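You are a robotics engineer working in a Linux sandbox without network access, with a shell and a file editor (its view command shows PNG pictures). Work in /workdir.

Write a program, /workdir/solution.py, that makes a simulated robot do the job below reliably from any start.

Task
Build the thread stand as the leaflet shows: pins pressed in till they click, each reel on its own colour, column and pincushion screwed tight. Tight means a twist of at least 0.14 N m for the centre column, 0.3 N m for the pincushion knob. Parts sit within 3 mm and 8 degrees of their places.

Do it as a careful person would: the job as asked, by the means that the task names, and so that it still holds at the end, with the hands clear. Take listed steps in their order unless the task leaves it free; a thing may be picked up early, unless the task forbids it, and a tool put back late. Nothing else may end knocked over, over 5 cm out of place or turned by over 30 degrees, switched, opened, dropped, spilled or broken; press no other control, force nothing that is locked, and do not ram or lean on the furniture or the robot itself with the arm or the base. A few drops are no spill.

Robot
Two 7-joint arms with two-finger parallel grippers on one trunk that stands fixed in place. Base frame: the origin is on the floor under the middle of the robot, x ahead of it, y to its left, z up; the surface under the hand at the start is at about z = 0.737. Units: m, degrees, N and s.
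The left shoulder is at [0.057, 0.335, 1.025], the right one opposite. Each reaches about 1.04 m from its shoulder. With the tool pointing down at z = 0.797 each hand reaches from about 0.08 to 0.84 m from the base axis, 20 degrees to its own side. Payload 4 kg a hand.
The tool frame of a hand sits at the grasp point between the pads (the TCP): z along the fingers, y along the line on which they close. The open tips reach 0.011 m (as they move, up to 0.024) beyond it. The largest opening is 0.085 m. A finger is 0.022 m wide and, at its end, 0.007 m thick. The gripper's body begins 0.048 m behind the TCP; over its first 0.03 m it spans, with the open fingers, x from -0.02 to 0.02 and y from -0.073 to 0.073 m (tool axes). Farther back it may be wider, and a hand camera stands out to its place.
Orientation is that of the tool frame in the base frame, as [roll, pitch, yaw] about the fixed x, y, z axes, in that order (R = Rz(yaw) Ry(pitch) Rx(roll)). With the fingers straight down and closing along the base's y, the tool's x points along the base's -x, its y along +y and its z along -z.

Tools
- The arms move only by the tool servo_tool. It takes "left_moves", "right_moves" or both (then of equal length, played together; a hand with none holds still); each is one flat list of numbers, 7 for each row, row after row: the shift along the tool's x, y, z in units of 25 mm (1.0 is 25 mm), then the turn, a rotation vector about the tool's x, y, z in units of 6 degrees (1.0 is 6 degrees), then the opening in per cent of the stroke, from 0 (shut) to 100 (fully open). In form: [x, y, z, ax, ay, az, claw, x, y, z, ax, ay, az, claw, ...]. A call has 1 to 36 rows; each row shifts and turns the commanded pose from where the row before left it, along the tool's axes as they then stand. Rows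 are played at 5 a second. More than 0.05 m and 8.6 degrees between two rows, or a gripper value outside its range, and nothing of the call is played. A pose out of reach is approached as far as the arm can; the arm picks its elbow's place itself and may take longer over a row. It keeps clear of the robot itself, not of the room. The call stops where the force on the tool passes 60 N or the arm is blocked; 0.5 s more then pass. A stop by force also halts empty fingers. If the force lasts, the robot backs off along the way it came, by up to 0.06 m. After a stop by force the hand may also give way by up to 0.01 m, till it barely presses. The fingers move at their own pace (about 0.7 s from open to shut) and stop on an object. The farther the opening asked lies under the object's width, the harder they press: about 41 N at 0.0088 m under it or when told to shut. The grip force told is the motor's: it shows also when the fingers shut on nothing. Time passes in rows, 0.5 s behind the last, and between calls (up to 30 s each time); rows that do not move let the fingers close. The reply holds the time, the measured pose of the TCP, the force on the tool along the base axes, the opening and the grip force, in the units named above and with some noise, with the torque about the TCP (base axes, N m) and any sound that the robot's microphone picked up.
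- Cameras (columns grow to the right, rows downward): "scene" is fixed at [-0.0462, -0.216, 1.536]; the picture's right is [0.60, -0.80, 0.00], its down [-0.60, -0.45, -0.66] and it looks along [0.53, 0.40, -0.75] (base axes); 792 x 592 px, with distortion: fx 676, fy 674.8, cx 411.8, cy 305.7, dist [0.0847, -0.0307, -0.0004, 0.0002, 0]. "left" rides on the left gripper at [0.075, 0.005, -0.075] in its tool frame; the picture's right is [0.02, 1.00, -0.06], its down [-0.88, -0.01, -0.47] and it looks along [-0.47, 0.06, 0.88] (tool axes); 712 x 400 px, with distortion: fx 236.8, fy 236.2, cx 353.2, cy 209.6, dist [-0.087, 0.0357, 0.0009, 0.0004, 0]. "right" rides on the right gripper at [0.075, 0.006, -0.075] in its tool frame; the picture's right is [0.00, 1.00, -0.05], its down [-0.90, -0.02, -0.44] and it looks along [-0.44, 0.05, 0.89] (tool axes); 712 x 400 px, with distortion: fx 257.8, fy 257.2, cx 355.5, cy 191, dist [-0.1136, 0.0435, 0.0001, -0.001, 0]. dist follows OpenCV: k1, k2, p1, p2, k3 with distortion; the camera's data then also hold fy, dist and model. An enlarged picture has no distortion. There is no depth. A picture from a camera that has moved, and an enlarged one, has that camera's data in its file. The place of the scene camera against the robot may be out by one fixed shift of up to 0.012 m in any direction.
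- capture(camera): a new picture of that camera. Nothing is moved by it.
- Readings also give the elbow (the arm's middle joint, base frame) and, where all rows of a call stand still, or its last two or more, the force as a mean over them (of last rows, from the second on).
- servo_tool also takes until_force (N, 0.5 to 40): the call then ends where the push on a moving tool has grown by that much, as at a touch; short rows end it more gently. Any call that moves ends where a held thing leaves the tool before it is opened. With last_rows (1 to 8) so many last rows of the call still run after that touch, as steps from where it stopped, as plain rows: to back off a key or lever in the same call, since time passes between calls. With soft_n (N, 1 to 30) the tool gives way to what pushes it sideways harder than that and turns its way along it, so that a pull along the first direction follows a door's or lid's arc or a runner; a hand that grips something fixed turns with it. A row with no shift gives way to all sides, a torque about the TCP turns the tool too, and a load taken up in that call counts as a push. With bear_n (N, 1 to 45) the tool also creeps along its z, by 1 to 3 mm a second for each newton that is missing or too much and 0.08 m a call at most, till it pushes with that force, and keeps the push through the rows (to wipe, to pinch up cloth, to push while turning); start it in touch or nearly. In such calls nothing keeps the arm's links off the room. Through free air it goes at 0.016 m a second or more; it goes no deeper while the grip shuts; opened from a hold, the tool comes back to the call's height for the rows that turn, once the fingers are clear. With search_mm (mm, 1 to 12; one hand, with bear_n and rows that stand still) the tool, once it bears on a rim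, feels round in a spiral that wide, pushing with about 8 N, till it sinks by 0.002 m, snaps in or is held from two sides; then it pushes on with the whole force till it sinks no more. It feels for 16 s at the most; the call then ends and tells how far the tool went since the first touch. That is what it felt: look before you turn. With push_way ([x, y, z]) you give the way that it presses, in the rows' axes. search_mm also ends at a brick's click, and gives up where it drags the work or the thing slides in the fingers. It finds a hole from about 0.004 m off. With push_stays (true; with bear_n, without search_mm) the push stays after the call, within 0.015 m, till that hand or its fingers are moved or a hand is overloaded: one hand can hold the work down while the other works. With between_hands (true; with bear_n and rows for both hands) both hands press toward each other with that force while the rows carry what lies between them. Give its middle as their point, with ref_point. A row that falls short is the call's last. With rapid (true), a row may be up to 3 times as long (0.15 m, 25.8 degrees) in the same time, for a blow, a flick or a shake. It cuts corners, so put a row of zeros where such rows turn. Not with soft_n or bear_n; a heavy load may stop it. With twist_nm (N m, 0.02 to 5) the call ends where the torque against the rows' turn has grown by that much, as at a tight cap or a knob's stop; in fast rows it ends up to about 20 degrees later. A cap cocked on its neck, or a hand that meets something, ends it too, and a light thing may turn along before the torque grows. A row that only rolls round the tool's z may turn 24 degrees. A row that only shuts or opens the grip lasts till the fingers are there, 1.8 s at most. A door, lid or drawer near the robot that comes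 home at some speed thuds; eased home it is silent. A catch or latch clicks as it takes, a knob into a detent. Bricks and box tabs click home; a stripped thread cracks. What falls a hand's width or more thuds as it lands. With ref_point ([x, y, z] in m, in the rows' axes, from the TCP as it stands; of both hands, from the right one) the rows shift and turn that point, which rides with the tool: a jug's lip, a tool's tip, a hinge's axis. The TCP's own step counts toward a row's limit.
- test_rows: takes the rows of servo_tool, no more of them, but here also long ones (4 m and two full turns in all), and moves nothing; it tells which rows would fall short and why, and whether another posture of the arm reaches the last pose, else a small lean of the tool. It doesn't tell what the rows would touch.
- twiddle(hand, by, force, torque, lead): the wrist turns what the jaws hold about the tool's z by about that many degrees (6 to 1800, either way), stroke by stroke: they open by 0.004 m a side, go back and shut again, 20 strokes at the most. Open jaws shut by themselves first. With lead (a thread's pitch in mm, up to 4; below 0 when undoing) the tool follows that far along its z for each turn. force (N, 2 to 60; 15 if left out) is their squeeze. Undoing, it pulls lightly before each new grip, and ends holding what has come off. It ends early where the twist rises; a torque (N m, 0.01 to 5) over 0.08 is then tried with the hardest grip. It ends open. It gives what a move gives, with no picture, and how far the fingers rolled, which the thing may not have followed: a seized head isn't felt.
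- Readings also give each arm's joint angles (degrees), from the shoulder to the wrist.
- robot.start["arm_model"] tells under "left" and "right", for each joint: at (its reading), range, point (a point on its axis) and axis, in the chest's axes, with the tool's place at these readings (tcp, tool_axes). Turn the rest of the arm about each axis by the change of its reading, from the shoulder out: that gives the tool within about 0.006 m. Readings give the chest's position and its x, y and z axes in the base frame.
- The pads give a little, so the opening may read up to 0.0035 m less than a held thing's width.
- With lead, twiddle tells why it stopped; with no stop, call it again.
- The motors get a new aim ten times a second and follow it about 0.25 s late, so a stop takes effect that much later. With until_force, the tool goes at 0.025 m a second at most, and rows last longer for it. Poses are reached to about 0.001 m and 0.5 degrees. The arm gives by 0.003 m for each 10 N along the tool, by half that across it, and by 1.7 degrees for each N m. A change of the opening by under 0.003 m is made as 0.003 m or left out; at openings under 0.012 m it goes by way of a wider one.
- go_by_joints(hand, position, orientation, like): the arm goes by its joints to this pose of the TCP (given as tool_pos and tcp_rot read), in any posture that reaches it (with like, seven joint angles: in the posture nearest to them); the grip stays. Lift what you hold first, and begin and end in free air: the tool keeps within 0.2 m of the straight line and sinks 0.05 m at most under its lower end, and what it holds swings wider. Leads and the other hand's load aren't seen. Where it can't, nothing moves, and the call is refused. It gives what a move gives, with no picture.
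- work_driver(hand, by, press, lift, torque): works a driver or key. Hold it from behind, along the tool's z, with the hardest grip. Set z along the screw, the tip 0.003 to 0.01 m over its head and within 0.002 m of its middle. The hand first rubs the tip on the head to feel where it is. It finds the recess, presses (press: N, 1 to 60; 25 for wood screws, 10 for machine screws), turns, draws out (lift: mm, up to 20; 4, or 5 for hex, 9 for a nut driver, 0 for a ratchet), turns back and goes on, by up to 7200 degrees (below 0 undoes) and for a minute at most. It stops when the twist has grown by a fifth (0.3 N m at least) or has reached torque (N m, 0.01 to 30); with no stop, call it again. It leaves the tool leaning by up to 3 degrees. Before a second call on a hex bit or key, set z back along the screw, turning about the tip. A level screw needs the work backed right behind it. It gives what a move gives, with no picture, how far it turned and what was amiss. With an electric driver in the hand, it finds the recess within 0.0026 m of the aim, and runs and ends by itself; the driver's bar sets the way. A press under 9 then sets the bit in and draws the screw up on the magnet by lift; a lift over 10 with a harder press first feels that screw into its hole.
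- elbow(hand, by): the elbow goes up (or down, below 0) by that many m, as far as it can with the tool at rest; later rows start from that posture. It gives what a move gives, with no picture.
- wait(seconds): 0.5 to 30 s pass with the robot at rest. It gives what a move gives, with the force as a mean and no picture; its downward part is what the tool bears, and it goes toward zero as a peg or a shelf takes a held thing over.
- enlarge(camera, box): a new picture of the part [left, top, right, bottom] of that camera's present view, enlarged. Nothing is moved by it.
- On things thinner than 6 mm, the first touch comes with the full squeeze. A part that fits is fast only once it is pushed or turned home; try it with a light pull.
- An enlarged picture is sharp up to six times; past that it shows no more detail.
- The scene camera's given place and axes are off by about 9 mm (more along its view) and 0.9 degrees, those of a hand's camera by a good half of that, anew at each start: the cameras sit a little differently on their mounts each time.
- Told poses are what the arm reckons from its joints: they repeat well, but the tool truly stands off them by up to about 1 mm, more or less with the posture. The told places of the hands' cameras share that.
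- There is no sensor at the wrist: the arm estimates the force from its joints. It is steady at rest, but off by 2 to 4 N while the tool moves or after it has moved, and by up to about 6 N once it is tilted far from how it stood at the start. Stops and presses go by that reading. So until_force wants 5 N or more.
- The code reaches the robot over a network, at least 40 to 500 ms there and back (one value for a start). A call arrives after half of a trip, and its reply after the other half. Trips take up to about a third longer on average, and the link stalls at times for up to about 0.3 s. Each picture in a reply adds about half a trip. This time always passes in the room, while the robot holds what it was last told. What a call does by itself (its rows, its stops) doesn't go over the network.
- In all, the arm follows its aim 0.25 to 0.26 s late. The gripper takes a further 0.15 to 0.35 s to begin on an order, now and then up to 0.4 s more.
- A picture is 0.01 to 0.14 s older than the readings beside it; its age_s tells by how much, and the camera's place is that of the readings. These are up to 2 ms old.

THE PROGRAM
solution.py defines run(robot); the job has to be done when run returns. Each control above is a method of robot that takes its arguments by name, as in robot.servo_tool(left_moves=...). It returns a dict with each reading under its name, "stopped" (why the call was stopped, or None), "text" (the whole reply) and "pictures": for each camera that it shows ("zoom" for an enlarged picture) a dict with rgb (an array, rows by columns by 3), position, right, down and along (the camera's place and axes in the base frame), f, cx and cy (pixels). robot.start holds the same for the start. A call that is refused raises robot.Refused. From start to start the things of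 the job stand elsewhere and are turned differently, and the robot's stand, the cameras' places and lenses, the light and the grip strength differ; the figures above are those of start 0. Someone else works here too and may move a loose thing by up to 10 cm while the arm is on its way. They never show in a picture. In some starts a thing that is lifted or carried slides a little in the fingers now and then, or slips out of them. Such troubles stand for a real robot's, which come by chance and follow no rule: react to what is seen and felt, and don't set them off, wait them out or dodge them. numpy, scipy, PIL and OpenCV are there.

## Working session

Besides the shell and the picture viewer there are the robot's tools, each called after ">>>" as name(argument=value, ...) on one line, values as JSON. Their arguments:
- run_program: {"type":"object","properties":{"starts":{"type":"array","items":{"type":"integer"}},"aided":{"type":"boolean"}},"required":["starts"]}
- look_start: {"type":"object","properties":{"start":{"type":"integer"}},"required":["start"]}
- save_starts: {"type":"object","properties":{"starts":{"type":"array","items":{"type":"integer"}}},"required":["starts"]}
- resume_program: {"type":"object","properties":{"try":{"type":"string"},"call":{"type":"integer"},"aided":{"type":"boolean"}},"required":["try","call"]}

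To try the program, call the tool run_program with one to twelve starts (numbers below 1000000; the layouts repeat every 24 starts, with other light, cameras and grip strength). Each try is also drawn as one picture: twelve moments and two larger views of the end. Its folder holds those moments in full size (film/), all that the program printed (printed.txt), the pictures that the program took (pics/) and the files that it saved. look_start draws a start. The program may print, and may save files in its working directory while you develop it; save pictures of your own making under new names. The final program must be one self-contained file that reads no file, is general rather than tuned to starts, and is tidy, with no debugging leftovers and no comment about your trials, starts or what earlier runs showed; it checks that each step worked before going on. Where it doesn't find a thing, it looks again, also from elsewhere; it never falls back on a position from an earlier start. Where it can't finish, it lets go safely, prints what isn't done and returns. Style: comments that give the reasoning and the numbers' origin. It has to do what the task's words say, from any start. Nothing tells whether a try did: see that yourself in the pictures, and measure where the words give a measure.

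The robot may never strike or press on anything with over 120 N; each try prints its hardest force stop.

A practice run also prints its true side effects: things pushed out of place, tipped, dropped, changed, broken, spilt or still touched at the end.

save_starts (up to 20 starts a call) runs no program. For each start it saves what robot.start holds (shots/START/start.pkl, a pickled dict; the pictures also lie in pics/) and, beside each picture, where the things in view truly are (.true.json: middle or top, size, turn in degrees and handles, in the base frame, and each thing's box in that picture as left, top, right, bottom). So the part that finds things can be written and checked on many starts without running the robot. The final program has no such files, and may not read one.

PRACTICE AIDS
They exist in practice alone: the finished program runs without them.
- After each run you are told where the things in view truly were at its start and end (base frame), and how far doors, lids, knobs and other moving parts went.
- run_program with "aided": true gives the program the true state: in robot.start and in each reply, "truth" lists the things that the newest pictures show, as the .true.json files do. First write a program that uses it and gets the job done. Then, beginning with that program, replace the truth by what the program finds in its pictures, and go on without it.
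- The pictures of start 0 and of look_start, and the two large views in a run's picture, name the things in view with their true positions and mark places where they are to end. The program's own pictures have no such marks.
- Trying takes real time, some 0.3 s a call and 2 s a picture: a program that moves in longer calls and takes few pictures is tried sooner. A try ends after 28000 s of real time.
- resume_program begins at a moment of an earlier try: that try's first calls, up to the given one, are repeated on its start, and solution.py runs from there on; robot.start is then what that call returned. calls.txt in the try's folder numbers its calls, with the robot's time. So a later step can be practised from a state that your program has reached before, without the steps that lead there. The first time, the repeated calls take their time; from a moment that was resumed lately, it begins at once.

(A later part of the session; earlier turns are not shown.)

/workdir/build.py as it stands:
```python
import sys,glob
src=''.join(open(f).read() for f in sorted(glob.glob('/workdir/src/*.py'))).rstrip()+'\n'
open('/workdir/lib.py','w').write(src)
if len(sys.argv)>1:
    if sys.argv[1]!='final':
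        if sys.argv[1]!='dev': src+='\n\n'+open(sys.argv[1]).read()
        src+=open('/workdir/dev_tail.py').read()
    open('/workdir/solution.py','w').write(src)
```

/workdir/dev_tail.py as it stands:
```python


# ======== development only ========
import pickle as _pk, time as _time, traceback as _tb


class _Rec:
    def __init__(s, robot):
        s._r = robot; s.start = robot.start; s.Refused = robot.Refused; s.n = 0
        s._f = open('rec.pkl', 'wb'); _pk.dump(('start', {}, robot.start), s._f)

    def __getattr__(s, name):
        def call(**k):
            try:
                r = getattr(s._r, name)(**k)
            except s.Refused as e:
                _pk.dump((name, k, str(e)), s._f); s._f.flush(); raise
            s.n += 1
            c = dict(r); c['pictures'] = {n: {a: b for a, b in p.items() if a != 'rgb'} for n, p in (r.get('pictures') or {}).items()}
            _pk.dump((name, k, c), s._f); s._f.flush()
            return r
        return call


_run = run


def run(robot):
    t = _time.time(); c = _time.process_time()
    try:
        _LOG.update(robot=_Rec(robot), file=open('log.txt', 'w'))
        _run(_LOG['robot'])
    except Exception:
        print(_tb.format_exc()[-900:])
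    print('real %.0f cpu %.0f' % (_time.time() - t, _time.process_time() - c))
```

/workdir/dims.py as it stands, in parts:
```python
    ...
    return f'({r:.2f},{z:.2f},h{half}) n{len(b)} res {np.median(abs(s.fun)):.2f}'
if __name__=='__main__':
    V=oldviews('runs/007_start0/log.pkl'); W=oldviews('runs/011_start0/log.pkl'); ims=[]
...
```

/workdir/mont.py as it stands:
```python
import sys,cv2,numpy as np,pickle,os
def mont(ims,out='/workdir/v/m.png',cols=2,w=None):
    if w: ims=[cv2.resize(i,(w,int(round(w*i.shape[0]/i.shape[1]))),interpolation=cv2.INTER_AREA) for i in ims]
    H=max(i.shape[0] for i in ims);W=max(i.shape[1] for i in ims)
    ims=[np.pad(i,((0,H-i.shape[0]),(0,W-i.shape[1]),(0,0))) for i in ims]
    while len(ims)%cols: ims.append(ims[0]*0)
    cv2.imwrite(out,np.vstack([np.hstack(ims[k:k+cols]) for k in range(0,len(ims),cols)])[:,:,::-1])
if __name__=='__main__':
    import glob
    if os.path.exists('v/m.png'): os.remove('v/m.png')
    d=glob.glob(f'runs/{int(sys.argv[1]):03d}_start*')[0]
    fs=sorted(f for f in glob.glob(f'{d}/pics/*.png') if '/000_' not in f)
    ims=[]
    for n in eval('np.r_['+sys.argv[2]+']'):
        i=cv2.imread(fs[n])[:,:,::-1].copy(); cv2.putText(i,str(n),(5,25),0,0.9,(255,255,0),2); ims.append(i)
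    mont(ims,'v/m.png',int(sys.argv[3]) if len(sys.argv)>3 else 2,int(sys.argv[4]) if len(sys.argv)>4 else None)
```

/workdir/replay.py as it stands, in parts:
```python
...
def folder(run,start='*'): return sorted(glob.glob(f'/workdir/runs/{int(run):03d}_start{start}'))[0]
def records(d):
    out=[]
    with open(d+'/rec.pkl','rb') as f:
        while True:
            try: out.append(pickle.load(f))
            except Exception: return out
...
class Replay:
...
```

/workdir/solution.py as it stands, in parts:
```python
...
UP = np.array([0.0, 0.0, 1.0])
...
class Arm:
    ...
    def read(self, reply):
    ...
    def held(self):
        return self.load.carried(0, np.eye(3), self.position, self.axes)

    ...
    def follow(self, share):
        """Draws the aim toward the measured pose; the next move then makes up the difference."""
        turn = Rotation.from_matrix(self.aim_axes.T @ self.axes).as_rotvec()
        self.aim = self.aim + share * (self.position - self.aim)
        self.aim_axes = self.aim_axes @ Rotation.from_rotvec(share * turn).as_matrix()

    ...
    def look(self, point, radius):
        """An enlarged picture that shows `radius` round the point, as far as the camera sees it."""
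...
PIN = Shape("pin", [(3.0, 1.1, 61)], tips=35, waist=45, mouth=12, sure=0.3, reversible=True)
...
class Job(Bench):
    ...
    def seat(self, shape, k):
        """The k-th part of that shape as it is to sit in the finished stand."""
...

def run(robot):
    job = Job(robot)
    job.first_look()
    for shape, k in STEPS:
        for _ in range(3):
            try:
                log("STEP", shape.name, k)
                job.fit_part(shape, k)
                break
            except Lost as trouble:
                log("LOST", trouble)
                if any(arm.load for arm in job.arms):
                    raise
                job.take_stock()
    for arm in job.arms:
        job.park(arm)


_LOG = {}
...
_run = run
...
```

```bash
cd /workdir; cat runs/016_start3/log.txt | grep -v collect | cut -c1-420
```

```text
55 STEP column 0
67 inspect column (548.7 116.8 739.3) s0.977 tilt0.1 0.633 (0.2 -0.0 -0.6) [0.638 0.601 0.658]
67 pick left -12.9 350 0
73   gap 7.71e-05 (0.2 -0.1 0.5) 
74   load (-0.1 -0.2 0.0) (-3.3 2.8 -1000.0) 0.636
78   load (0.1 0.0 0.0) (-3.6 2.4 -1000.0) 0.425
79   sight (-0.4 0.1 0.2) 0.0432 0.907
82   over (-0.1 -0.2 2.7)
83   down (0.4 0.4 3.9) (-700.0 500.0 900.0) stopped in row 8 (left hand): the force  
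84   twiddle (-0.2 -0.5 83.4) 0.0367 (60.0 -30.0 30.0) [time: 227.5 fingers rolled: 940.0 strokes: 6]
85   twiddle (-0.7 0.9 82.2) 0.0381 (-40.0 -120.0 -20.0) [time: 267.6 fingers rolled: 327.0 strokes: 4 stopped: the twist at the wrist rose to the torque asked for]
88   sight (-1.3 0.6 -0.1) -7.57 0.827
88   seated (-0.1 -0.0 -0.7) 2.84e-14 0.582
88 STEP pin 0
97 inspect pin (518.8 475.8 740.1) s0.974 tilt0.7 0.344 (-0.5 -0.2 0.6) [0.435 0.207 0.391]
97 pick left -12.9 220 0
103   gap -0.000144 (0.1 0.4 -0.3) 
104   load (-0.2 -0.4 0.0) (12.0 -0.0 -999.9) 0.146
109   load (0.5 0.4 0.0) (11.5 -0.5 -999.9) 0.629
110   sight (0.1 -0.2 0.2) -0.026 0.851
113   over (-0.5 0.4 2.8)
114   down (-0.3 0.4 11.2) (-100.0 -600.0 300.0) stopped in row 4 (left hand): the force  
115   press (1.1 0.1 -0.5) (-1100.0 -300.0 1300.0) stopped in row 25 (left hand): the force snap
119   sight (-0.2 -0.2 0.1) -0.00277 0.816
119   seated (0.0 -0.1 2.0) 0 0.76
119 STEP pin 1
129 inspect pin (494.3 521.0 739.6) s0.977 tilt0.1 0.525 (-0.4 -0.6 0.0) [0.513 0.505 0.556]
129 pick left -13 240 0
135   gap -0.00016 (0.6 0.1 0.0) 
136   load (0.0 0.1 -0.0) (-2.4 0.5 -1000.0) 0.484
141   load (-0.0 -0.1 -0.0) (-2.8 0.6 -1000.0) 0.546
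142   sight (0.0 0.3 0.1) 0.0692 0.848
145   over (0.4 -0.2 3.0)
146   down (0.2 0.4 9.8) (-800.0 700.0 300.0) stopped in row 6 (left hand): the force  
147   press (0.4 0.1 -0.9) [-6.5 1.5 26.8]  snap
151   sight (0.3 -0.4 -0.1) 0.0324 0.828
151   seated (-0.0 0.0 -0.5) 0 0.64
151 STEP pin 2
161 inspect pin (510.8 553.0 740.4) s0.972 tilt0.3 0.463 (-0.4 -0.5 0.9) [0.447 0.485 0.456]
161 pick left -13 300 0
167   gap -0.000134 (-0.1 -0.0 0.1) 
168   load (0.1 -0.2 0.0) (11.0 -0.6 -999.9) 0.103
173   load (-0.1 0.3 0.0) (10.2 -0.6 -999.9) 0.615
174   sight (-0.4 0.2 -0.2) 0.0136 0.889
177   over (-0.1 0.5 2.4)
178   down (0.2 0.3 11.4) [-2.1 0.4 0] stopped in row 5 (left hand): the force  
179   press (0.7 -1.0 0.1) [-7.2 0 27.7]  snap
183   sight (0.6 0.0 0.0) 0.049 0.865
183   seated (-0.1 -0.1 -1.5) 0 0.775
183 STEP pin 3
193 inspect pin (506.5 591.9 739.9) s0.973 tilt0.3 0.529 (-0.5 -0.7 0.8) [0.469 0.527 0.591]
193 pick left -13 0 0
199   gap -0.000137 (0.3 -0.1 0.5) 
200   load (-0.0 0.6 0.0) (3.6 1.7 -1000.0) 0.275
204   load (0.0 -1.3 0.0) (3.0 0.7 -1000.0) 0.59
205   sight (-0.2 0.1 -0.0) -0.0429 0.863
208   over (0.1 0.4 2.8)
209   down (-0.2 0.4 3.4) (-900.0 -100.0 -600.0) stopped in row 9 (left hand): the force  
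210   press (1.4 0.2 -0.1) [-4.8 2.1 23.8]  snap
214   sight (0.3 -0.1 -0.2) -0.00459 0.834
214   seated (0.0 -0.0 -2.2) 0 0.875
214 STEP pin 4
223 inspect pin (483.0 646.8 740.2) s0.972 tilt0.6 0.573 (0.1 0.0 0.5) [0.414 0.632 0.673]
223 pick left -12.9 60 0
229   gap -0.000134 (0.1 0.5 0.6) 
230   load (-0.0 0.1 -0.0) (-9.5 -0.0 -1000.0) 0.305
235   load (-0.1 -0.0 0.0) (-8.9 0.2 -1000.0) 0.596
236   sight (-0.0 -0.1 -0.1) -0.0489 0.847
239   over (-0.0 0.4 2.3)
240   down (0.0 0.6 4.9) (0.0 -100.0 -400.0) stopped in row 8 (left hand): the force  
241   press (0.4 0.4 0.4) [-6.5 2.3 25.3]  snap
245   sight (0.3 0.2 0.1) -0.0161 0.812
245   seated (0.0 0.0 -0.1) 1.14e-13 0.798
245 STEP pin 5
253 inspect pin (519.1 665.6 739.7) s0.975 tilt0.2 0.612 (0.3 -0.6 0.7) [0.573 0.575 0.688]
253 pick left -12.9 120 0
259   gap -0.000151 (-0.4 0.6 -0.0) 
260   load (-0.6 -0.1 -0.0) (2.5 0.3 -1000.0) 0.378
264   load (0.6 0.4 -0.0) (1.8 2.0 -1000.0) 0.498
265   sight (0.2 0.1 0.2) -0.0519 0.828
268   over (-0.1 -0.7 2.8)
269   down (0.0 -0.0 4.0) [0.5 0.1 -2.7] stopped in row 8 (left hand): the force  
270   press (0.4 -0.0 -0.5) [-6.6 1.5 23]  snap
274   sight (-0.0 -0.1 -0.1) -0.0673 0.785
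274   seated (-0.0 0.0 0.4) 5.68e-14 0.77
274 STEP reel 0
283 inspect red reel (481.0 449.3 740.0) s0.987 tilt1.3 0.834 (-0.1 -0.3 -0.5) [0.809 0.855 0.839]
283 pick left -12.9 220 0
289   gap 0.000375 (-0.1 0.4 0.4) 
290   load (0.6 -0.4 -0.0) (23.5 0.2 -999.7) 0.704
295   load (0.1 0.5 -0.0) (22.7 -0.1 -999.7) 0.66
296   sight (0.1 -0.2 0.2) 0.084 0.809
299   over (-0.3 0.9 2.7)
300   down (-0.9 -0.2 0.2) [-0.1 -0.2 2]  
303   sight (-0.1 -0.1 0.1) -0.00418 0.694
303   seated (-0.1 0.0 -0.7) 0 0.885
303 STEP reel 1
312 inspect orange reel (342.3 581.1 739.9) s0.989 tilt1.1 0.838 (1.1 0.0 -0.6) [0.818 0.859 0.838]
312 pick left -13.2 240 0
318   gap 0.000333 (-0.4 0.3 -0.1) 
319   load (0.7 -0.3 0.0) (20.1 1.0 -999.8) 0.682
324   load (-0.1 0.0 -0.0) (19.8 1.6 -999.8) 0.656
325   sight (-0.2 0.1 -0.0) 0.0558 0.839
328   over (-0.3 -0.7 2.7)
329   down (0.4 0.3 0.1) [-3.7 -2 1.8]  
332   sight (-0.0 0.1 0.1) -0.00359 0.674
332   seated (0.0 -0.1 1.5) 2.84e-14 0.893
332 STEP reel 2
342 inspect yellow reel (341.3 651.9 739.4) s0.990 tilt1.2 0.84 (0.9 -0.4 -1.3) [0.802 0.859 0.859]
342 pick left -13.1 310 0
348   gap 0.000295 (-0.1 -0.5 0.1) 
349   load (0.2 -0.4 0.0) (14.3 -0.1 -999.9) 0.702
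354   load (0.2 -0.0 -0.0) (13.5 0.0 -999.9) 0.645
355   sight (0.2 0.1 -0.3) -0.0154 0.826
358   over (0.4 0.4 2.4)
359   down (0.4 0.2 0.1) [-1.2 0.9 2.2]  
362   sight (0.2 -0.1 0.1) -0.0181 0.671
362   seated (0.0 0.0 0.7) 8.53e-14 0.857
362 STEP reel 3
372 inspect green reel (304.9 675.7 739.6) s0.989 tilt1.1 0.848 (0.3 -0.5 -0.9) [0.837 0.846 0.861]
372 pick left -13.1 0 0
378   gap 3.17e-05 (0.6 -0.4 0.6) 
379   load (0.2 -0.2 0.0) (12.0 0.2 -999.9) 0.726
384   load (-0.1 0.1 -0.0) (10.9 0.2 -999.9) 0.688
385   sight (-0.3 0.1 -0.2) -0.0187 0.812
388   over (-0.2 0.2 3.2)
389   down (0.3 0.3 0.0) [-0.6 0.7 2.4]  
392   sight (-0.1 -0.0 -0.0) 0.0367 0.635
392   seated (0.1 0.1 0.4) 0 0.827
392 STEP reel 4
402 inspect blue reel (380.0 415.0 739.0) s0.992 tilt1.1 0.828 (0.5 -0.5 -1.3) [0.818 0.839 0.827]
402 pick left -13.3 60 0
408   gap 0.000237 (0.1 -0.2 0.2) 
409   load (0.1 -0.2 0.0) (20.1 -0.4 -999.8) 0.73
413   load (-0.0 0.1 0.0) (18.8 -0.4 -999.8) 0.681
414   sight (0.4 -0.2 -0.1) -0.0149 0.809
417   over (0.1 0.2 2.3)
418   down (-0.1 0.5 2.3) [-2 -0.5 1.2]  
421   sight (-0.0 0.1 0.1) -0.0447 0.654
421   seated (0.1 0.1 -0.1) 0 0.852
421 STEP reel 5
430 inspect purple reel (265.9 480.3 739.8) s0.991 tilt0.8 0.817 (1.2 -0.3 -0.6) [0.813 0.819 0.819]
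430 pick left -13.5 120 0
436   gap 0.000262 (-0.7 0.3 -0.7) 
437   load (0.6 0.1 0.0) (10.7 -0.6 -999.9) 0.724
441   load (-0.1 -0.3 -0.0) (12.2 -0.7 -999.9) 0.684
442   sight (0.2 -0.0 -0.1) -0.0148 0.754
445   over (0.1 -0.6 2.8)
446   down (0.0 0.3 0.6) [-1.3 1.3 3.9]  
449   sight (-0.2 0.2 0.1) 0.0368 0.559
449   seated (0.1 0.1 0.9) 2.84e-14 0.848
449 STEP tier 0
459 inspect tier (544.9 -68.0 739.5) s0.977 tilt0.1 0.509 (0.9 0.5 -0.3) [0.759 0.754 0.0139]
459 LOST the tier is not where it was
504 STEP tier 0
515 inspect tier (582.2 -8.1 740.2) s0.972 tilt0.2 0.705 (0.4 0.4 0.7) [0.737 0.724 0.655]
515 pick left -12.7 0 0
521   gap -0.000165 (0.2 -0.2 0.1) 
522   load (0.5 -0.3 0.0) (5.7 -0.4 -1000.0) 0.617
526   load (-0.3 0.2 0.0) (6.1 -0.2 -1000.0) 0.587
527   sight (0.1 0.0 0.0) 0.0593 0.815
527   stud (-0.1 -0.2 0.0)
530   over (0.5 -0.2 2.5)
531   down (0.3 -0.2 0.7) (200.0 0.0 100.0)  
534   sight (0.0 0.1 0.0) 0.0432 0.492
534   seated (0.3 0.3 0.4) 0.334 0.612
534 STEP bobbin 0
543 inspect bobbin (392.3 108.8 740.0) s0.974 tilt0.3 0.724 (-0.6 0.0 0.5) [0.695 0.693 0.786]
543 pick left -13.2 180 0
548   gap -5.93e-05 (0.1 -0.4 0.7) 
549   load (-0.0 0.1 -0.0) (4.0 -0.0 -1000.0) 0.567
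553   load (-0.1 -0.2 -0.0) (4.1 0.3 -1000.0) 0.489
554   sight (-0.5 -0.0 0.3) 0.26 0.515
557   over (0.2 -0.4 2.0)
558   down (-0.1 -0.4 0.2) (0.0 700.0 0.0)  
561   sight (-0.3 0.0 0.2) 0.28 0.516
561   seated (0.1 -0.1 0.2) 2.84e-14 0.739
561 STEP bobbin 1
570 inspect bobbin (409.0 4.9 740.3) s0.972 tilt1.3 0.743 (0.0 -0.0 0.8) [0.84 0.638 0.752]
570 pick left -13 250 0
575   gap -2.66e-05 (0.3 -0.3 0.4) 
576   load (-0.3 0.1 -0.0) (11.8 -0.3 -999.9) 0.545
580   load (-0.0 -0.2 -0.0) (11.5 -0.1 -999.9) 0.495
581   sight (0.3 -0.4 0.1) 0.153 0.586
584   over (0.1 0.6 2.9)
585   down (-0.0 -0.2 0.9) (600.0 1300.0 1400.0)  
588   sight (-0.0 -0.1 0.3) 0.348 0.529
588   seated (0.1 -0.0 -0.1) -2.84e-14 0.726
588 STEP bobbin 2
597 inspect bobbin (354.5 -60.9 740.3) s0.970 tilt0.7 0.796 (0.3 -0.4 1.0) [0.855 0.762 0.771]
597 pick left -13 330 0
602   gap -0.000787 (0.8 0.0 0.6) 
603   load (-0.1 -0.1 -0.0) (11.8 -0.0 -999.9) 0.64
607   load (0.0 0.2 0.0) (11.7 -0.0 -999.9) 0.445
608   sight (0.5 0.2 -0.3) -0.0268 0.574
611   over (0.3 -0.5 2.3)
612   down (0.5 0.6 0.2) (-400.0 400.0 700.0)  
615   sight (0.5 0.1 -0.2) -8 0.498
615   seated (-0.0 -0.0 -0.1) 0 0.0723
615 STEP bobbin 3
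626 inspect bobbin (270.2 241.0 740.1) s0.968 tilt0.5 0.762 (-1.3 0.6 0.3) [0.771 0.717 0.798]
626 pick right -5.77 30 0
631   gap 0.000564 (0.1 0.5 0.3) 
632   load (-0.3 -0.1 -0.0) (-3.1 0.2 -1000.0) 0.669
633 aside (342.1 201.3 766.6) 0 -0.178
651 inspect bobbin (342.3 201.9 740.4) s0.965 tilt1.2 0.8 (0.5 -0.1 0.8) [0.841 0.753 0.805]
651 pick left -13.2 0 0
657   gap 0.00063 (0.2 0.3 -0.1) 
658   load (-0.3 0.1 0.0) (19.9 0.2 -999.8) 0.662
662   load (0.2 -0.0 -0.0) (19.7 0.2 -999.8) 0.53
663   sight (-0.1 0.2 0.1) 9.18 0.586
666   over (0.1 -0.3 2.2)
667   down (0.6 -0.5 0.6) [-0.3 0.6 1.5]  
670   sight (0.3 0.3 -0.1) 10.8 0.536
670   seated (0.1 -0.1 -0.0) -2.84e-14 0.0801
670 STEP bobbin 4
680 inspect bobbin (300.1 381.3 740.0) s0.971 tilt0.8 0.763 (-0.5 -0.1 1.1) [0.847 0.798 0.645]
680 pick left -5.75 120 15
686   gap -1.18e-05 (0.2 -0.0 -0.4) 
687   load (-0.1 0.2 0.0) (244.5 -0.8 -969.6) 0.487
688 aside (325.1 375.8 768.0) 120 14.2
702 inspect bobbin (322.8 380.2 740.1) s0.972 tilt0.3 0.786 (-0.1 0.3 0.6) [0.808 0.78 0.771]
702 pick left -13.5 120 0
707   gap -2.15e-05 (0.1 0.5 -0.1) 
708   load (0.2 0.2 0.0) (1.0 -0.1 -1000.0) 0.556
712   load (0.5 -0.2 -0.0) (0.8 0.1 -1000.0) 0.477
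713   sight (-0.7 -0.1 0.1) -11.7 0.549
716   over (-0.5 0.2 2.3)
717   down (-0.2 0.2 0.4) (0.0 -600.0 1200.0)  
720   sight (-0.1 0.1 0.1) -11.3 0.562
720   seated (0.0 0.0 0.2) 2.84e-14 0.0784
720 STEP pincushion 0
731 inspect pincushion (403.6 -171.2 740.7) s0.982 tilt1.1 0.683 (-0.3 0.4 1.0) [0.679 0.679 0.693]
731 pick right -6.24 60 0
737   gap 0.000585 (-0.3 0.2 0.7) 
738   load (0.2 -0.1 -0.0) (-19.2 -0.7 -999.8) 0.469
739 aside (399.5 -64.2 766.8) 60 -1.1
755 inspect pincushion (400.9 -64.3 741.1) s0.985 tilt0.5 0.717 (1.2 -0.5 1.5) [0.714 0.721 0.715]
755 pick left -12.9 350 0
761   gap 0.000437 (0.3 0.1 0.2) 
762   load (0.3 -0.3 -0.0) (-9.4 0.0 -1000.0) 0.508
766   load (-0.2 -0.1 0.0) (-9.7 0.2 -1000.0) 0.449
767   sight (0.6 -0.2 0.0) 0.757 0.594
767   stud (-0.7 -0.5 0.0)
770   over (-0.2 0.1 1.9)
771   down (0.1 0.2 9.8) (700.0 100.0 700.0) stopped in row 4 (left hand): the force  
772   twiddle (-0.6 0.3 33.7) 0.064 (-110.0 160.0 -100.0) [time: 1400.8 fingers rolled: 940.0 strokes: 6]
773   twiddle (-0.2 -0.5 33.1) 0.064 (-230.0 10.0 -70.0) [time: 1462.3 fingers rolled: 720.0 strokes: 5]
774   twiddle (-0.6 -0.1 31.8) 0.064 (-40.0 -60.0 -40.0) [time: 1524.3 fingers rolled: 720.0 strokes: 5]
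775   twiddle (-0.7 0.2 32.3) 0.0637 (260.0 20.0 -100.0) [time: 1551.2 fingers rolled: 101.0 strokes: 3 stopped: the twist at the wrist rose to the torque asked for]
778   sight (-0.3 -0.1 0.1) 7.83 0.454
778   seated (-0.2 -0.1 1.0) -2.84e-14 0.597
```

View /workdir/runs/016_start3/film.png

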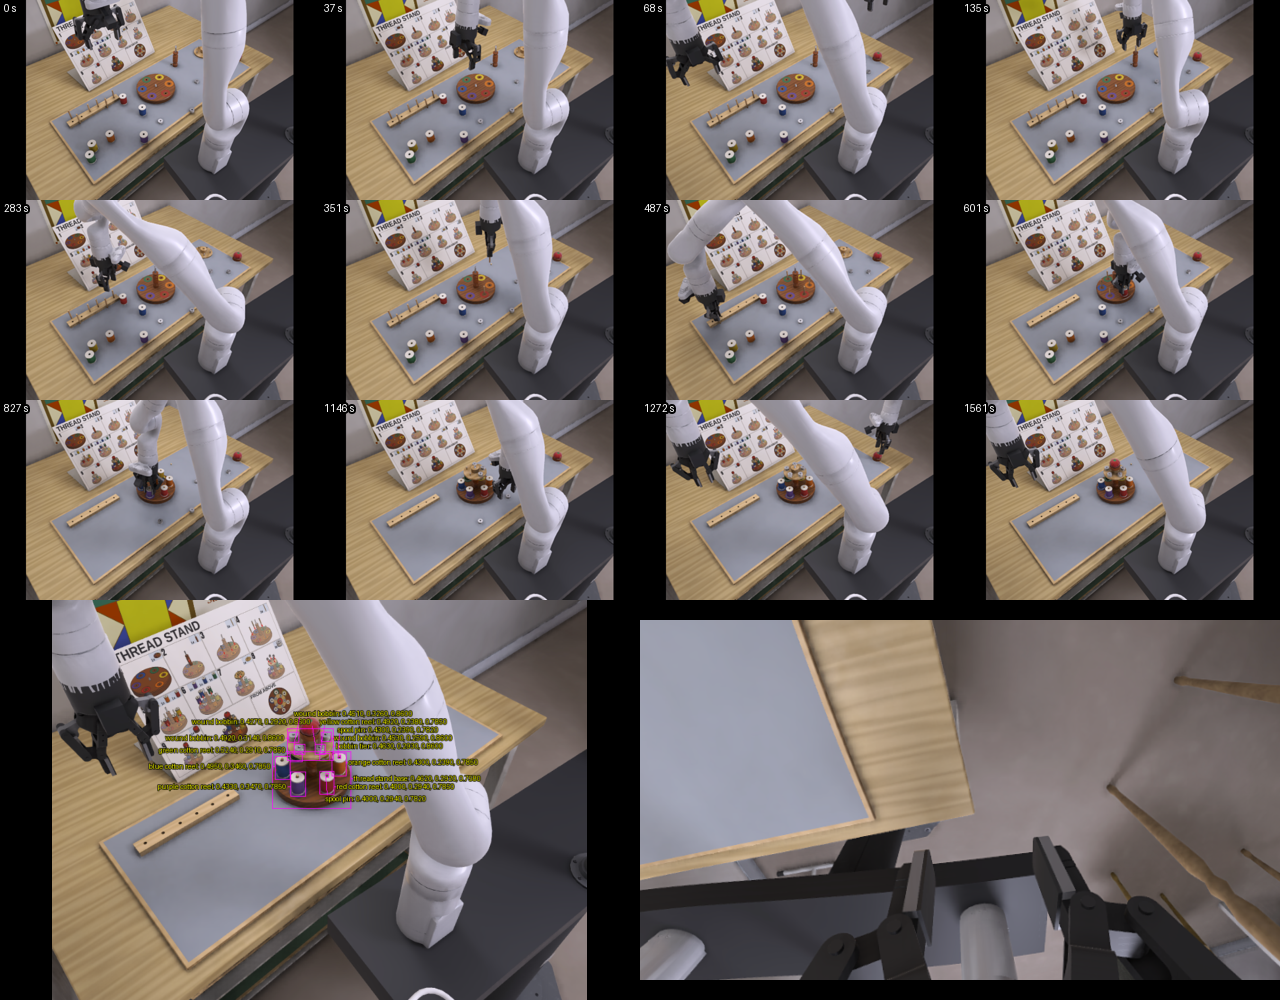

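```bash
cd /workdir && for s in 0 1 9; do echo == $s; cat runs/016_start$s/log.txt | grep -v collect | cut -c1-200; done
```

```text
== 0
56 STEP column 0
68 inspect column (607.4 -8.9 745.3) s0.987 tilt0.7 0.597 (-1.1 -0.1 -1.4) [0.638 0.569 0.584]
68 pick left -12.7 340 0
74   gap 0.000442 (-0.4 -0.1 -0.4) 
75   load (-0.3 -0.0 -0.0) (9.9 -0.5 -1000.0) 0.558
79   load (0.6 0.3 0.0) (6.7 0.9 -1000.0) 0.511
80   sight (0.1 -0.5 -0.2) -0.0341 0.887
83   over (-0.4 0.1 2.2)
84   down (-0.1 -0.3 3.6) (-500.0 -500.0 300.0) stopped in row 9 (left hand): the force  
85   twiddle (-0.0 0.0 84.0) 0.0381 (180.0 -20.0 40.0) [time: 218.5 fingers rolled: 930.0 strokes: 6]
86   twiddle (-0.0 0.7 83.4) 0.0381 (70.0 60.0 -60.0) [time: 268.6 fingers rolled: 369.0 strokes: 5 stopped: the twist at the wrist rose to the torque asked for]
89   sight (-0.1 0.3 0.3) -0.0486 0.831
89   seated (-0.0 -0.1 -0.6) -5.68e-14 0.549
89 STEP pin 0
98 inspect pin (657.4 443.1 745.7) s0.982 tilt0.1 0.431 (0.1 -0.4 -0.3) [0.521 0.373 0.398]
98 pick left -12.7 210 0
104   gap -0.000291 (0.1 0.1 0.1) 
105   load (0.0 -0.1 0.0) (-0.1 0.1 -1000.0) 0.149
110   load (0.1 -0.0 -0.0) (-0.4 -0.1 -1000.0) 0.513
111   sight (-0.4 -0.2 -0.4) -0.00943 0.843
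114   over (0.2 -0.1 2.4)
115   down (0.3 -0.3 3.8) (1000.0 -200.0 200.0) stopped in row 9 (left hand): the force  
116   press (0.3 -0.5 -0.6) [-4.7 1.1 26.6]  snap
120   sight (0.1 0.1 -0.1) 0.0122 0.79
120   seated (0.0 0.0 -0.2) 0 0.677
120 STEP pin 1
130 inspect pin (623.9 362.4 745.8) s0.984 tilt0.0 0.587 (-0.0 -0.3 -0.1) [0.677 0.495 0.589]
130 pick left -12.9 250 0
136   gap -0.000303 (0.1 0.2 -0.0) 
137   load (-0.1 -0.0 -0.0) (-0.6 0.2 -1000.0) 0.416
142   load (-0.1 0.2 -0.0) (-0.4 0.1 -1000.0) 0.488
143   sight (0.4 -0.1 0.1) -0.00275 0.855
146   over (-0.2 -0.7 2.4)
147   down (-0.1 0.1 3.7) (1400.0 -800.0 300.0) stopped in row 9 (left hand): the force  
148   press (0.5 -0.2 -0.4) [-5.4 0.4 21.2]  snap
152   sight (0.0 -0.3 -0.0) 0.0294 0.808
152   seated (0.1 -0.1 -0.4) 0 0.692
152 STEP pin 2
162 inspect pin (627.5 394.2 746.1) s0.981 tilt0.0 0.71 (0.4 -0.3 0.1) [0.708 0.685 0.736]
162 pick left -12.8 310 0
168   gap 0.000114 (0.7 -0.3 0.3) 
169   load (-0.1 0.2 -0.0) (-0.4 -0.0 -1000.0) 0.454
174   load (-0.3 0.0 -0.0) (-1.4 -0.2 -1000.0) 0.514
175   sight (0.1 0.2 0.1) 0.0417 0.88
178   over (-0.4 -0.6 2.1)
179   down (-0.4 0.2 10.0) [0.5 -1.8 0.8] stopped in row 6 (left hand): the force  
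180   press (0.3 -0.8 9.8) (600.0 -900.0 -100.0) stopped in row 20 (left hand): the force 
== 1
63 STEP column 0
73 inspect column (509.0 -86.3 741.3) s0.996 tilt0.1 0.633 (-0.3 0.1 -0.4) [0.676 0.602 0.619]
73 pick right -13 50 0
79   gap 0.000196 (0.1 -0.3 -0.0) 
80   load (-0.1 -0.2 -0.0) (-0.1 0.7 -1000.0) 0.573
84   load (0.2 -0.2 0.0) (-1.7 2.3 -1000.0) 0.526
85   sight (-0.1 0.4 -0.0) 0.0372 0.897
88   over (0.2 -0.1 2.7)
89   down (-0.4 -0.4 3.9) [-0.4 0.1 2.1] stopped in row 10 (right hand): the forc 
90   twiddle (-0.6 -1.1 85.0) 0.038 (-50.0 -110.0 110.0) [time: 217.9 fingers rolled: 930.0 strokes: 6]
91   twiddle (-0.5 -0.4 83.5) 0.038 (-50.0 -10.0 60.0) [time: 282.4 fingers rolled: 559.0 strokes: 6 stopped: the twist at the wrist rose to the torque asked for]
94   sight (1.8 -0.6 0.2) -8.59 0.84
94   seated (0.0 -0.0 -0.3) -8.53e-14 0.572
94 STEP pin 0
105 inspect pin (539.4 449.8 741.3) s0.991 tilt0.1 0.446 (0.4 -0.0 0.0) [0.486 0.444 0.408]
105 pick left -12.8 220 0
111   gap -4.89e-05 (0.0 0.3 0.8) 
112   load (-0.2 0.1 0.0) (-1.4 0.0 -1000.0) 0.0962
117   load (0.3 -0.0 -0.0) (-1.9 0.4 -1000.0) 0.417
118   sight (-0.2 -0.4 -0.6) -0.159 0.862
121   over (-0.2 0.1 2.7)
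122   down (0.3 0.1 4.2) (0.0 -1000.0 500.0) stopped in row 9 (left hand): the force  
123   press (0.4 -0.3 -0.8) [-3.8 3.1 26.5]  snap
127   sight (0.4 -0.1 -0.1) 0.0372 0.816
127   seated (0.0 -0.1 -0.3) -2.84e-14 0.607
127 STEP pin 1
137 inspect pin (513.7 289.8 741.6) s0.993 tilt0.1 0.63 (0.3 -0.0 0.1) [0.588 0.709 0.593]
137 pick left -13.1 250 0
143   gap -5.6e-05 (0.2 0.1 -0.6) 
144   load (-0.1 -0.3 -0.0) (-2.7 0.5 -1000.0) 0.439
149   load (0.2 0.1 -0.0) (-2.7 0.7 -1000.0) 0.455
150   sight (0.1 0.1 0.1) 0.0296 0.864
153   over (-0.2 -0.4 2.1)
154   down (-0.0 0.1 6.6) [-1.1 -1 -3.3] stopped in row 7 (left hand): the force  
155   press (0.3 -0.4 -0.1) [-4.5 4.6 22.3]  snap
159   sight (0.3 -0.4 0.1) 0.0627 0.821
159   seated (0.1 -0.0 -0.9) 0 0.594
159 STEP pin 2
169 inspect pin (513.9 393.1 741.4) s0.991 tilt0.1 0.688 (0.0 0.2 -0.1) [0.717 0.705 0.643]
169 pick left -13.1 310 0
175   gap -0.000349 (0.1 0.2 -0.0) 
176   load (-0.2 -0.2 0.0) (-3.2 -0.2 -1000.0) 0.169
181   load (-0.1 -0.1 0.0) (-3.2 0.2 -1000.0) 0.407
182   sight (-0.2 0.4 -0.2) 0.0137 0.883
185   over (0.3 0.2 3.5)
186   down (-0.2 0.0 5.8) [-0.7 -0.3 -3.8] stopped in row 8 (left hand): the force  
187   press (0.1 0.1 -0.3) [-4.8 4.9 20.2]  snap
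191   sight (-0.1 -0.1 0.0) 0.00327 0.856
191   seated (0.0 -0.0 -0.7) 2.84e-14 0.736
191 STEP pin 3
201 inspect pin (531.0 251.4 741.5) s0.990 tilt0.1 0.566 (-0.5 -0.2 0.0) [0.489 0.625 0.584]
201 pick left -13 10 0
207   gap -4.16e-05 (0.0 0.3 0.4) 
208   load (0.4 -0.2 -0.0) (-1.8 0.5 -1000.0) 0.171
212   load (-0.2 -0.0 0.0) (-2.7 0.8 -1000.0) 0.481
213   sight (-0.0 -0.3 -0.0) 0.0253 0.88
216   over (-0.5 -0.1 2.3)
217   down (-0.1 -0.3 11.1) (-800.0 700.0 100.0) stopped in row 5 (left hand): the force  
218   press (0.2 -0.4 11.1) (-700.0 1000.0 400.0) stopped in row 17 (left hand): the force 
== 9
62 STEP column 0
72 inspect column (497.3 -163.6 756.8) s0.968 tilt0.1 0.626 (-0.3 0.2 -0.3) [0.669 0.582 0.628]
72 pick right -13 50 0
78   gap 8.44e-06 (0.1 -0.1 0.7) 
79   load (0.1 -0.2 0.0) (-3.1 1.8 -1000.0) 0.629
83   load (0.3 -0.5 0.0) (-3.4 2.2 -1000.0) 0.546
84   sight (-0.3 0.8 0.3) 0.0439 0.885
87   over (-0.2 0.5 2.7)
88   down (-0.4 0.3 4.2) (-200.0 -1200.0 500.0) stopped in row 8 (right hand): the force 
89   twiddle (-0.3 -0.8 84.5) 0.036 (-60.0 70.0 -40.0) [time: 228.7 fingers rolled: 920.0 strokes: 6]
90   twiddle (-0.3 -0.2 82.2) 0.0364 (120.0 150.0 80.0) [time: 297.9 fingers rolled: 682.0 strokes: 6 stopped: the twist at the wrist rose to the torque asked for]
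93   sight (-0.0 -0.8 -0.2) 0.00268 0.825
93   seated (-0.0 -0.1 -0.2) 0 0.56
93 STEP pin 0
104 inspect pin (531.6 310.4 758.7) s0.960 tilt0.2 0.499 (0.1 -0.1 0.6) [0.385 0.553 0.559]
104 pick left -12.6 70 0
110   gap -0.000157 (0.3 -0.2 0.5) 
111   load (0.1 -0.0 -0.0) (-0.2 0.3 -1000.0) 0.107
116   load (0.2 0.2 -0.0) (0.5 1.1 -1000.0) 0.553
117   sight (0.4 0.1 0.1) -0.0473 0.798
120   over (-0.4 -0.1 2.2)
121   down (0.4 0.2 10.7) (-1200.0 300.0 700.0) stopped in row 5 (left hand): the force  
122   press (0.7 0.1 10.6) [-1.8 0.8 1.7] stopped in row 16 (left hand): the force 
```

```bash
cd /workdir && ls runs/016_start9; tail -8 runs/016_start9/calls.txt | cut -c1-200; python3 - <<'E'
from replay import *
R=records(folder(16,9))
for i in (120,121,122,123): print(i,R[i][0],{k:v for k,v in R[i][1].items() if 'moves' not in k}); print('\n'.join(l for l in R[i][2]['text'].split('\n') if not l.startswith(('right','chest')))[:900])
E
```

```text
calls.txt
film
film.png
log.txt
pics
printed.txt
rec.pkl
solution.py
116 341.1 s enlarge
117 341.5 s enlarge
118 343.2 s servo_tool
119 344.5 s servo_tool
120 345.8 s servo_tool
121 347.5 s servo_tool
122 351.4 s servo_tool
123 352.7 s servo_tool
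120 servo_tool {}
time: 345.8
left_tool_pos: [0.4073, 0.0847, 0.8419]
left_tcp_rot: [-179.7, 0.2, 74.6]
left_wrist_force: [-0.3, 0.0, 1.0]
left_torque: [-0.01, -0.12, 0.18]
left_finger_gap: 0.0056
left_grasp_force: 74.1
left_joint angles: [39.6, 30.9, 6.8, 107.4, -5.6, 42.2, -104.2]
left_elbow: [0.231, 0.1959, 1.3851]
left joints allow a turn about the tool's z of: [350.0, -130.0]
121 servo_tool {'until_force': 6}
time: 347.5
left_tool_pos: [0.4078, 0.0851, 0.8389]
left_tcp_rot: [180.0, 0.2, 74.8]
left_wrist_force: [-1.2, 0.3, 0.7]
left_torque: [0.03, -0.26, 0.18]
left_finger_gap: 0.0056
left_grasp_force: 73.8
left_joint angles: [39.7, 31.1, 6.9, 107.7, -5.6, 41.5, -104.3]
left_elbow: [0.2311, 0.195, 1.3851]
left joints allow a turn about the tool's z of: [350.0, -130.0]
stopped in row 5 (left hand): the force on the tool changed by as much as was asked; the commanded pose now lies on the row's line, as far along as the tool got
122 servo_tool {'until_force': 30}
time: 351.4
left_tool_pos: [0.4081, 0.085, 0.8388]
left_tcp_rot: [180.0, 0.2, 74.7]
left_wrist_force: [-1.8, 0.8, 1.7]
left_torque: [-0.04, -0.26, 0.13]
left_finger_gap: 0.0056
left_grasp_force: 74.0
left_joint angles: [39.8, 31.2, 7.0, 107.7, -5.8, 41.4, -104.2]
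left_elbow: [0.2309, 0.194, 1.384]
left joints allow a turn about the tool's z of: [350.0, -130.0]
stopped in row 16 (left hand): the force on the tool changed by as much as was asked; the commanded pose now lies on the row's line, as far along as the tool got
123 servo_tool {}
time: 352.7
left_tool_pos: [0.408, 0.085, 0.8391]
left_tcp_rot: [-179.9, 0.2, 74.7]
left_wrist_force: [-1.9, 0.6, 1.7]
left_torque: [-0.02, -0.26, 0.11]
left_finger_gap: 0.0056
left_grasp_force: 73.7
left_joint angles: [39.8, 31.1, 7.0, 107.7, -5.8, 41.5, -104.2]
left_elbow: [0.2311, 0.1939, 1.3851]
left joints allow a turn about the tool's z of: [350.0, -130.0]
```

```bash
cd /workdir && cat > resume.py <<'E'
"""python3 resume.py RUN START CALL [exp.py]: solution.py = src + job state at that call + go(job)"""
import sys,gc,io,os,pickle,base64,zlib,types,subprocess,numpy as np
from replay import *
def state(run,start,n):
    d=folder(run,start); f=f'{d}/state{n}.bin'
    if not os.path.exists(f):
        m=types.ModuleType('old'); exec(compile(open(d+'/solution.py').read(),'old','exec'),m.__dict__)
        R=Replay(d); R.R=R.R[:n+1]; m._LOG['file']=io.StringIO()
        try: m._run(R)
        except (Diverged,Exception) as e:
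            print('replay ended:',repr(e)); job=[o for o in gc.get_objects() if type(o) is m.Job][0]
        class P(pickle.Pickler):
            def persistent_id(s,o):
                if o is R: return 'robot'
                if type(o) is m.Shape: return [k for k,v in m.__dict__.items() if v is o][0]
                if isinstance(o,type) and o.__module__=='old': return o.__name__
        for a in job.arms: a.lens=dict(a.lens,rgb=a.lens['rgb']*0)
        b=io.BytesIO(); P(b,4).dump(job); open(f,'wb').write(zlib.compress(b.getvalue()))
    return open(f,'rb').read()
def load(lib,robot,blob):
    class U(pickle.Unpickler):
        def persistent_load(s,k): return robot if k=='robot' else getattr(lib,k)
    return U(io.BytesIO(zlib.decompress(blob))).load()
if __name__=='__main__':
    blob=state(*map(int,sys.argv[1:4]))
    src=open(sys.argv[4]).read() if len(sys.argv)>4 else 'def go(job):\n    job.finish()\n'
    src+=f'''

def run(robot):
    import pickle,io,zlib,base64
    class U(pickle.Unpickler):
        def persistent_load(s,k): return robot if k=='robot' else globals()[k]
    job=U(io.BytesIO(zlib.decompress(base64.b64decode({base64.b64encode(blob)!r})))).load()
    r=robot.wait(seconds=0.5)
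    for a in job.arms: a.read(r); a.follow(1.0)
    go(job)
'''
    open('/tmp/exp.py','w').write(src); subprocess.run(['python3','build.py','/tmp/exp.py'])
E
cat > e2.py <<'E'
def go(job):
    arm=[a for a in job.arms if a.load][0]; k=sum(p.shape is PIN for p in job.built); seat=job.seat(PIN,k)
    arm.look(seat.foot+0.015*UP,0.02)
    r=arm.robot.servo_tool(**{arm.side+'_moves':[0.0]*21},bear_n=25,search_mm=2); arm.read(r); arm.follow(1.0)
    print('\n'.join(l for l in r['text'].split('\n') if not l.startswith(('right','chest','left_j','left_e'))), list(r))
    print((arm.held.foot-seat.foot)*1e3, (arm.held.foot-seat.foot)@arm.axes*1e3)
    arm.look(seat.foot+0.015*UP,0.02)
E
time OMP_NUM_THREADS=1 python3 resume.py 16 9 121 e2.py
```

```text
replay ended: Diverged('call 122: servo_tool vs None')
real	0m34.807s
user	0m34.966s
sys	0m1.022s
```

>>> resume_program(try="016_start9", call=121, aided=true)

```text
start 9: the program ran to its end; ended at 353 s after 4 calls; force stops 0; side effects: stand pin3 is still touched; picture: runs/017_start9/film.png
truly, at the start (base frame, m): thread stand base middle [0.391, 0.025, 0.775], turned 164.0 degrees; red cotton reel middle [0.307, 0.422, 0.779], turned 87.0 degrees; orange cotton reel middle [0.448, 0.243, 0.779], turned -156.0 degrees; yellow cotton reel middle [0.294, 0.268, 0.779], turned 149.0 degrees; green cotton reel middle [0.439, 0.4, 0.779], turned -161.0 degrees; blue cotton reel middle [0.408, 0.207, 0.779], turned 14.0 degrees; purple cotton reel middle [0.289, 0.16, 0.779], turned 151.0 degrees; wound bobbin middle [0.287, -0.325, 0.763], turned -179.0 degrees; wound bobbin middle [0.228, -0.02, 0.754], turned 31.0 degrees; wound bobbin middle [0.328, -0.403, 0.763], turned 44.0 degrees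; wound bobbin middle [0.25, -0.184, 0.763], turned 149.0 degrees; wound bobbin middle [0.394, -0.124, 0.763], turned 120.0 degrees; bobbin tier middle [0.497, -0.251, 0.771], turned -64.0 degrees; spool pin middle [0.509, 0.214, 0.787], turned 63.0 degrees; spool pin middle [0.528, 0.233, 0.787], turned -135.0 degrees; spool pin middle [0.53, 0.271, 0.787], turned -93.0 degrees
truly, at the end (base frame, m): thread stand base middle [0.391, 0.026, 0.775], turned 164.0 degrees; red cotton reel middle [0.307, 0.422, 0.779], turned 87.0 degrees; orange cotton reel middle [0.448, 0.243, 0.779], turned -156.0 degrees; yellow cotton reel middle [0.294, 0.268, 0.779], turned 149.0 degrees; green cotton reel middle [0.439, 0.4, 0.779], turned -161.0 degrees; blue cotton reel middle [0.408, 0.207, 0.779], turned 14.0 degrees; purple cotton reel middle [0.289, 0.16, 0.779], turned 151.0 degrees; wound bobbin middle [0.287, -0.325, 0.763], turned -179.0 degrees; wound bobbin middle [0.228, -0.02, 0.754], turned 31.0 degrees; wound bobbin middle [0.328, -0.403, 0.763], turned 44.0 degrees; wound bobbin middle [0.25, -0.184, 0.763], turned 149.0 degrees; wound bobbin middle [0.394, -0.124, 0.763], turned 120.0 degrees; bobbin tier middle [0.497, -0.251, 0.771], turned -64.0 degrees; spool pin middle [0.509, 0.214, 0.787], turned 63.0 degrees; spool pin middle [0.528, 0.233, 0.787], turned -135.0 degrees; spool pin middle [0.53, 0.271, 0.787], turned -93.0 degrees
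time: 352.9
left_tool_pos: [0.408, 0.0851, 0.8287]
left_tcp_rot: [-179.5, 0.0, 74.7]
left_wrist_force: [-1.3, -0.4, 1.2]
left_mean force: [-2.18, 1.63, 11.03]
left_torque: [0.05, -0.27, 0.15]
left_finger_gap: 0.0056
left_grasp_force: 74.4
left joints allow a turn about the tool's z of: [350.0, -120.0]
the left tool went since the first touch: [0.0003, 0.0, -0.0106]
heard: snap
stopped in row 3 (left hand): it sank and bears again, or is held from two sides; the commanded pose is now the measured one ['stopped', 'text', 'time', 'left_tool_pos', 'left_tcp_rot', 'left_wrist_force', 'left_mean force', 'left_torque', 'left_finger_gap', 'left_grasp_force', 'left_joint angles', 'left_elbow', 'right_tool_pos', 'right_tcp_rot', 'right_wrist_force', 'right_mean force', 'right_torque', 'right_finger_gap', 'right_grasp_force', 'right_joint angles', 'right_elbow', "left joints allow a turn about the tool's z of", 'the left tool went since the first touch', 'chest position', 'chest axes', 'heard', 'stopped in row 3 (left hand)', 'truth', 'pictures']
[0.15124831 0.52628932 0.55101162] [ 0.54754662  0.00220542 -0.55105185]
real 23 cpu 0
```

```bash
cd /workdir; ls runs/017_start9/pics | tail -5; python3 mont.py 17 -2,-1 2
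```

```text
144_zoom.json
144_zoom.png
147_zoom.json
147_zoom.png
```

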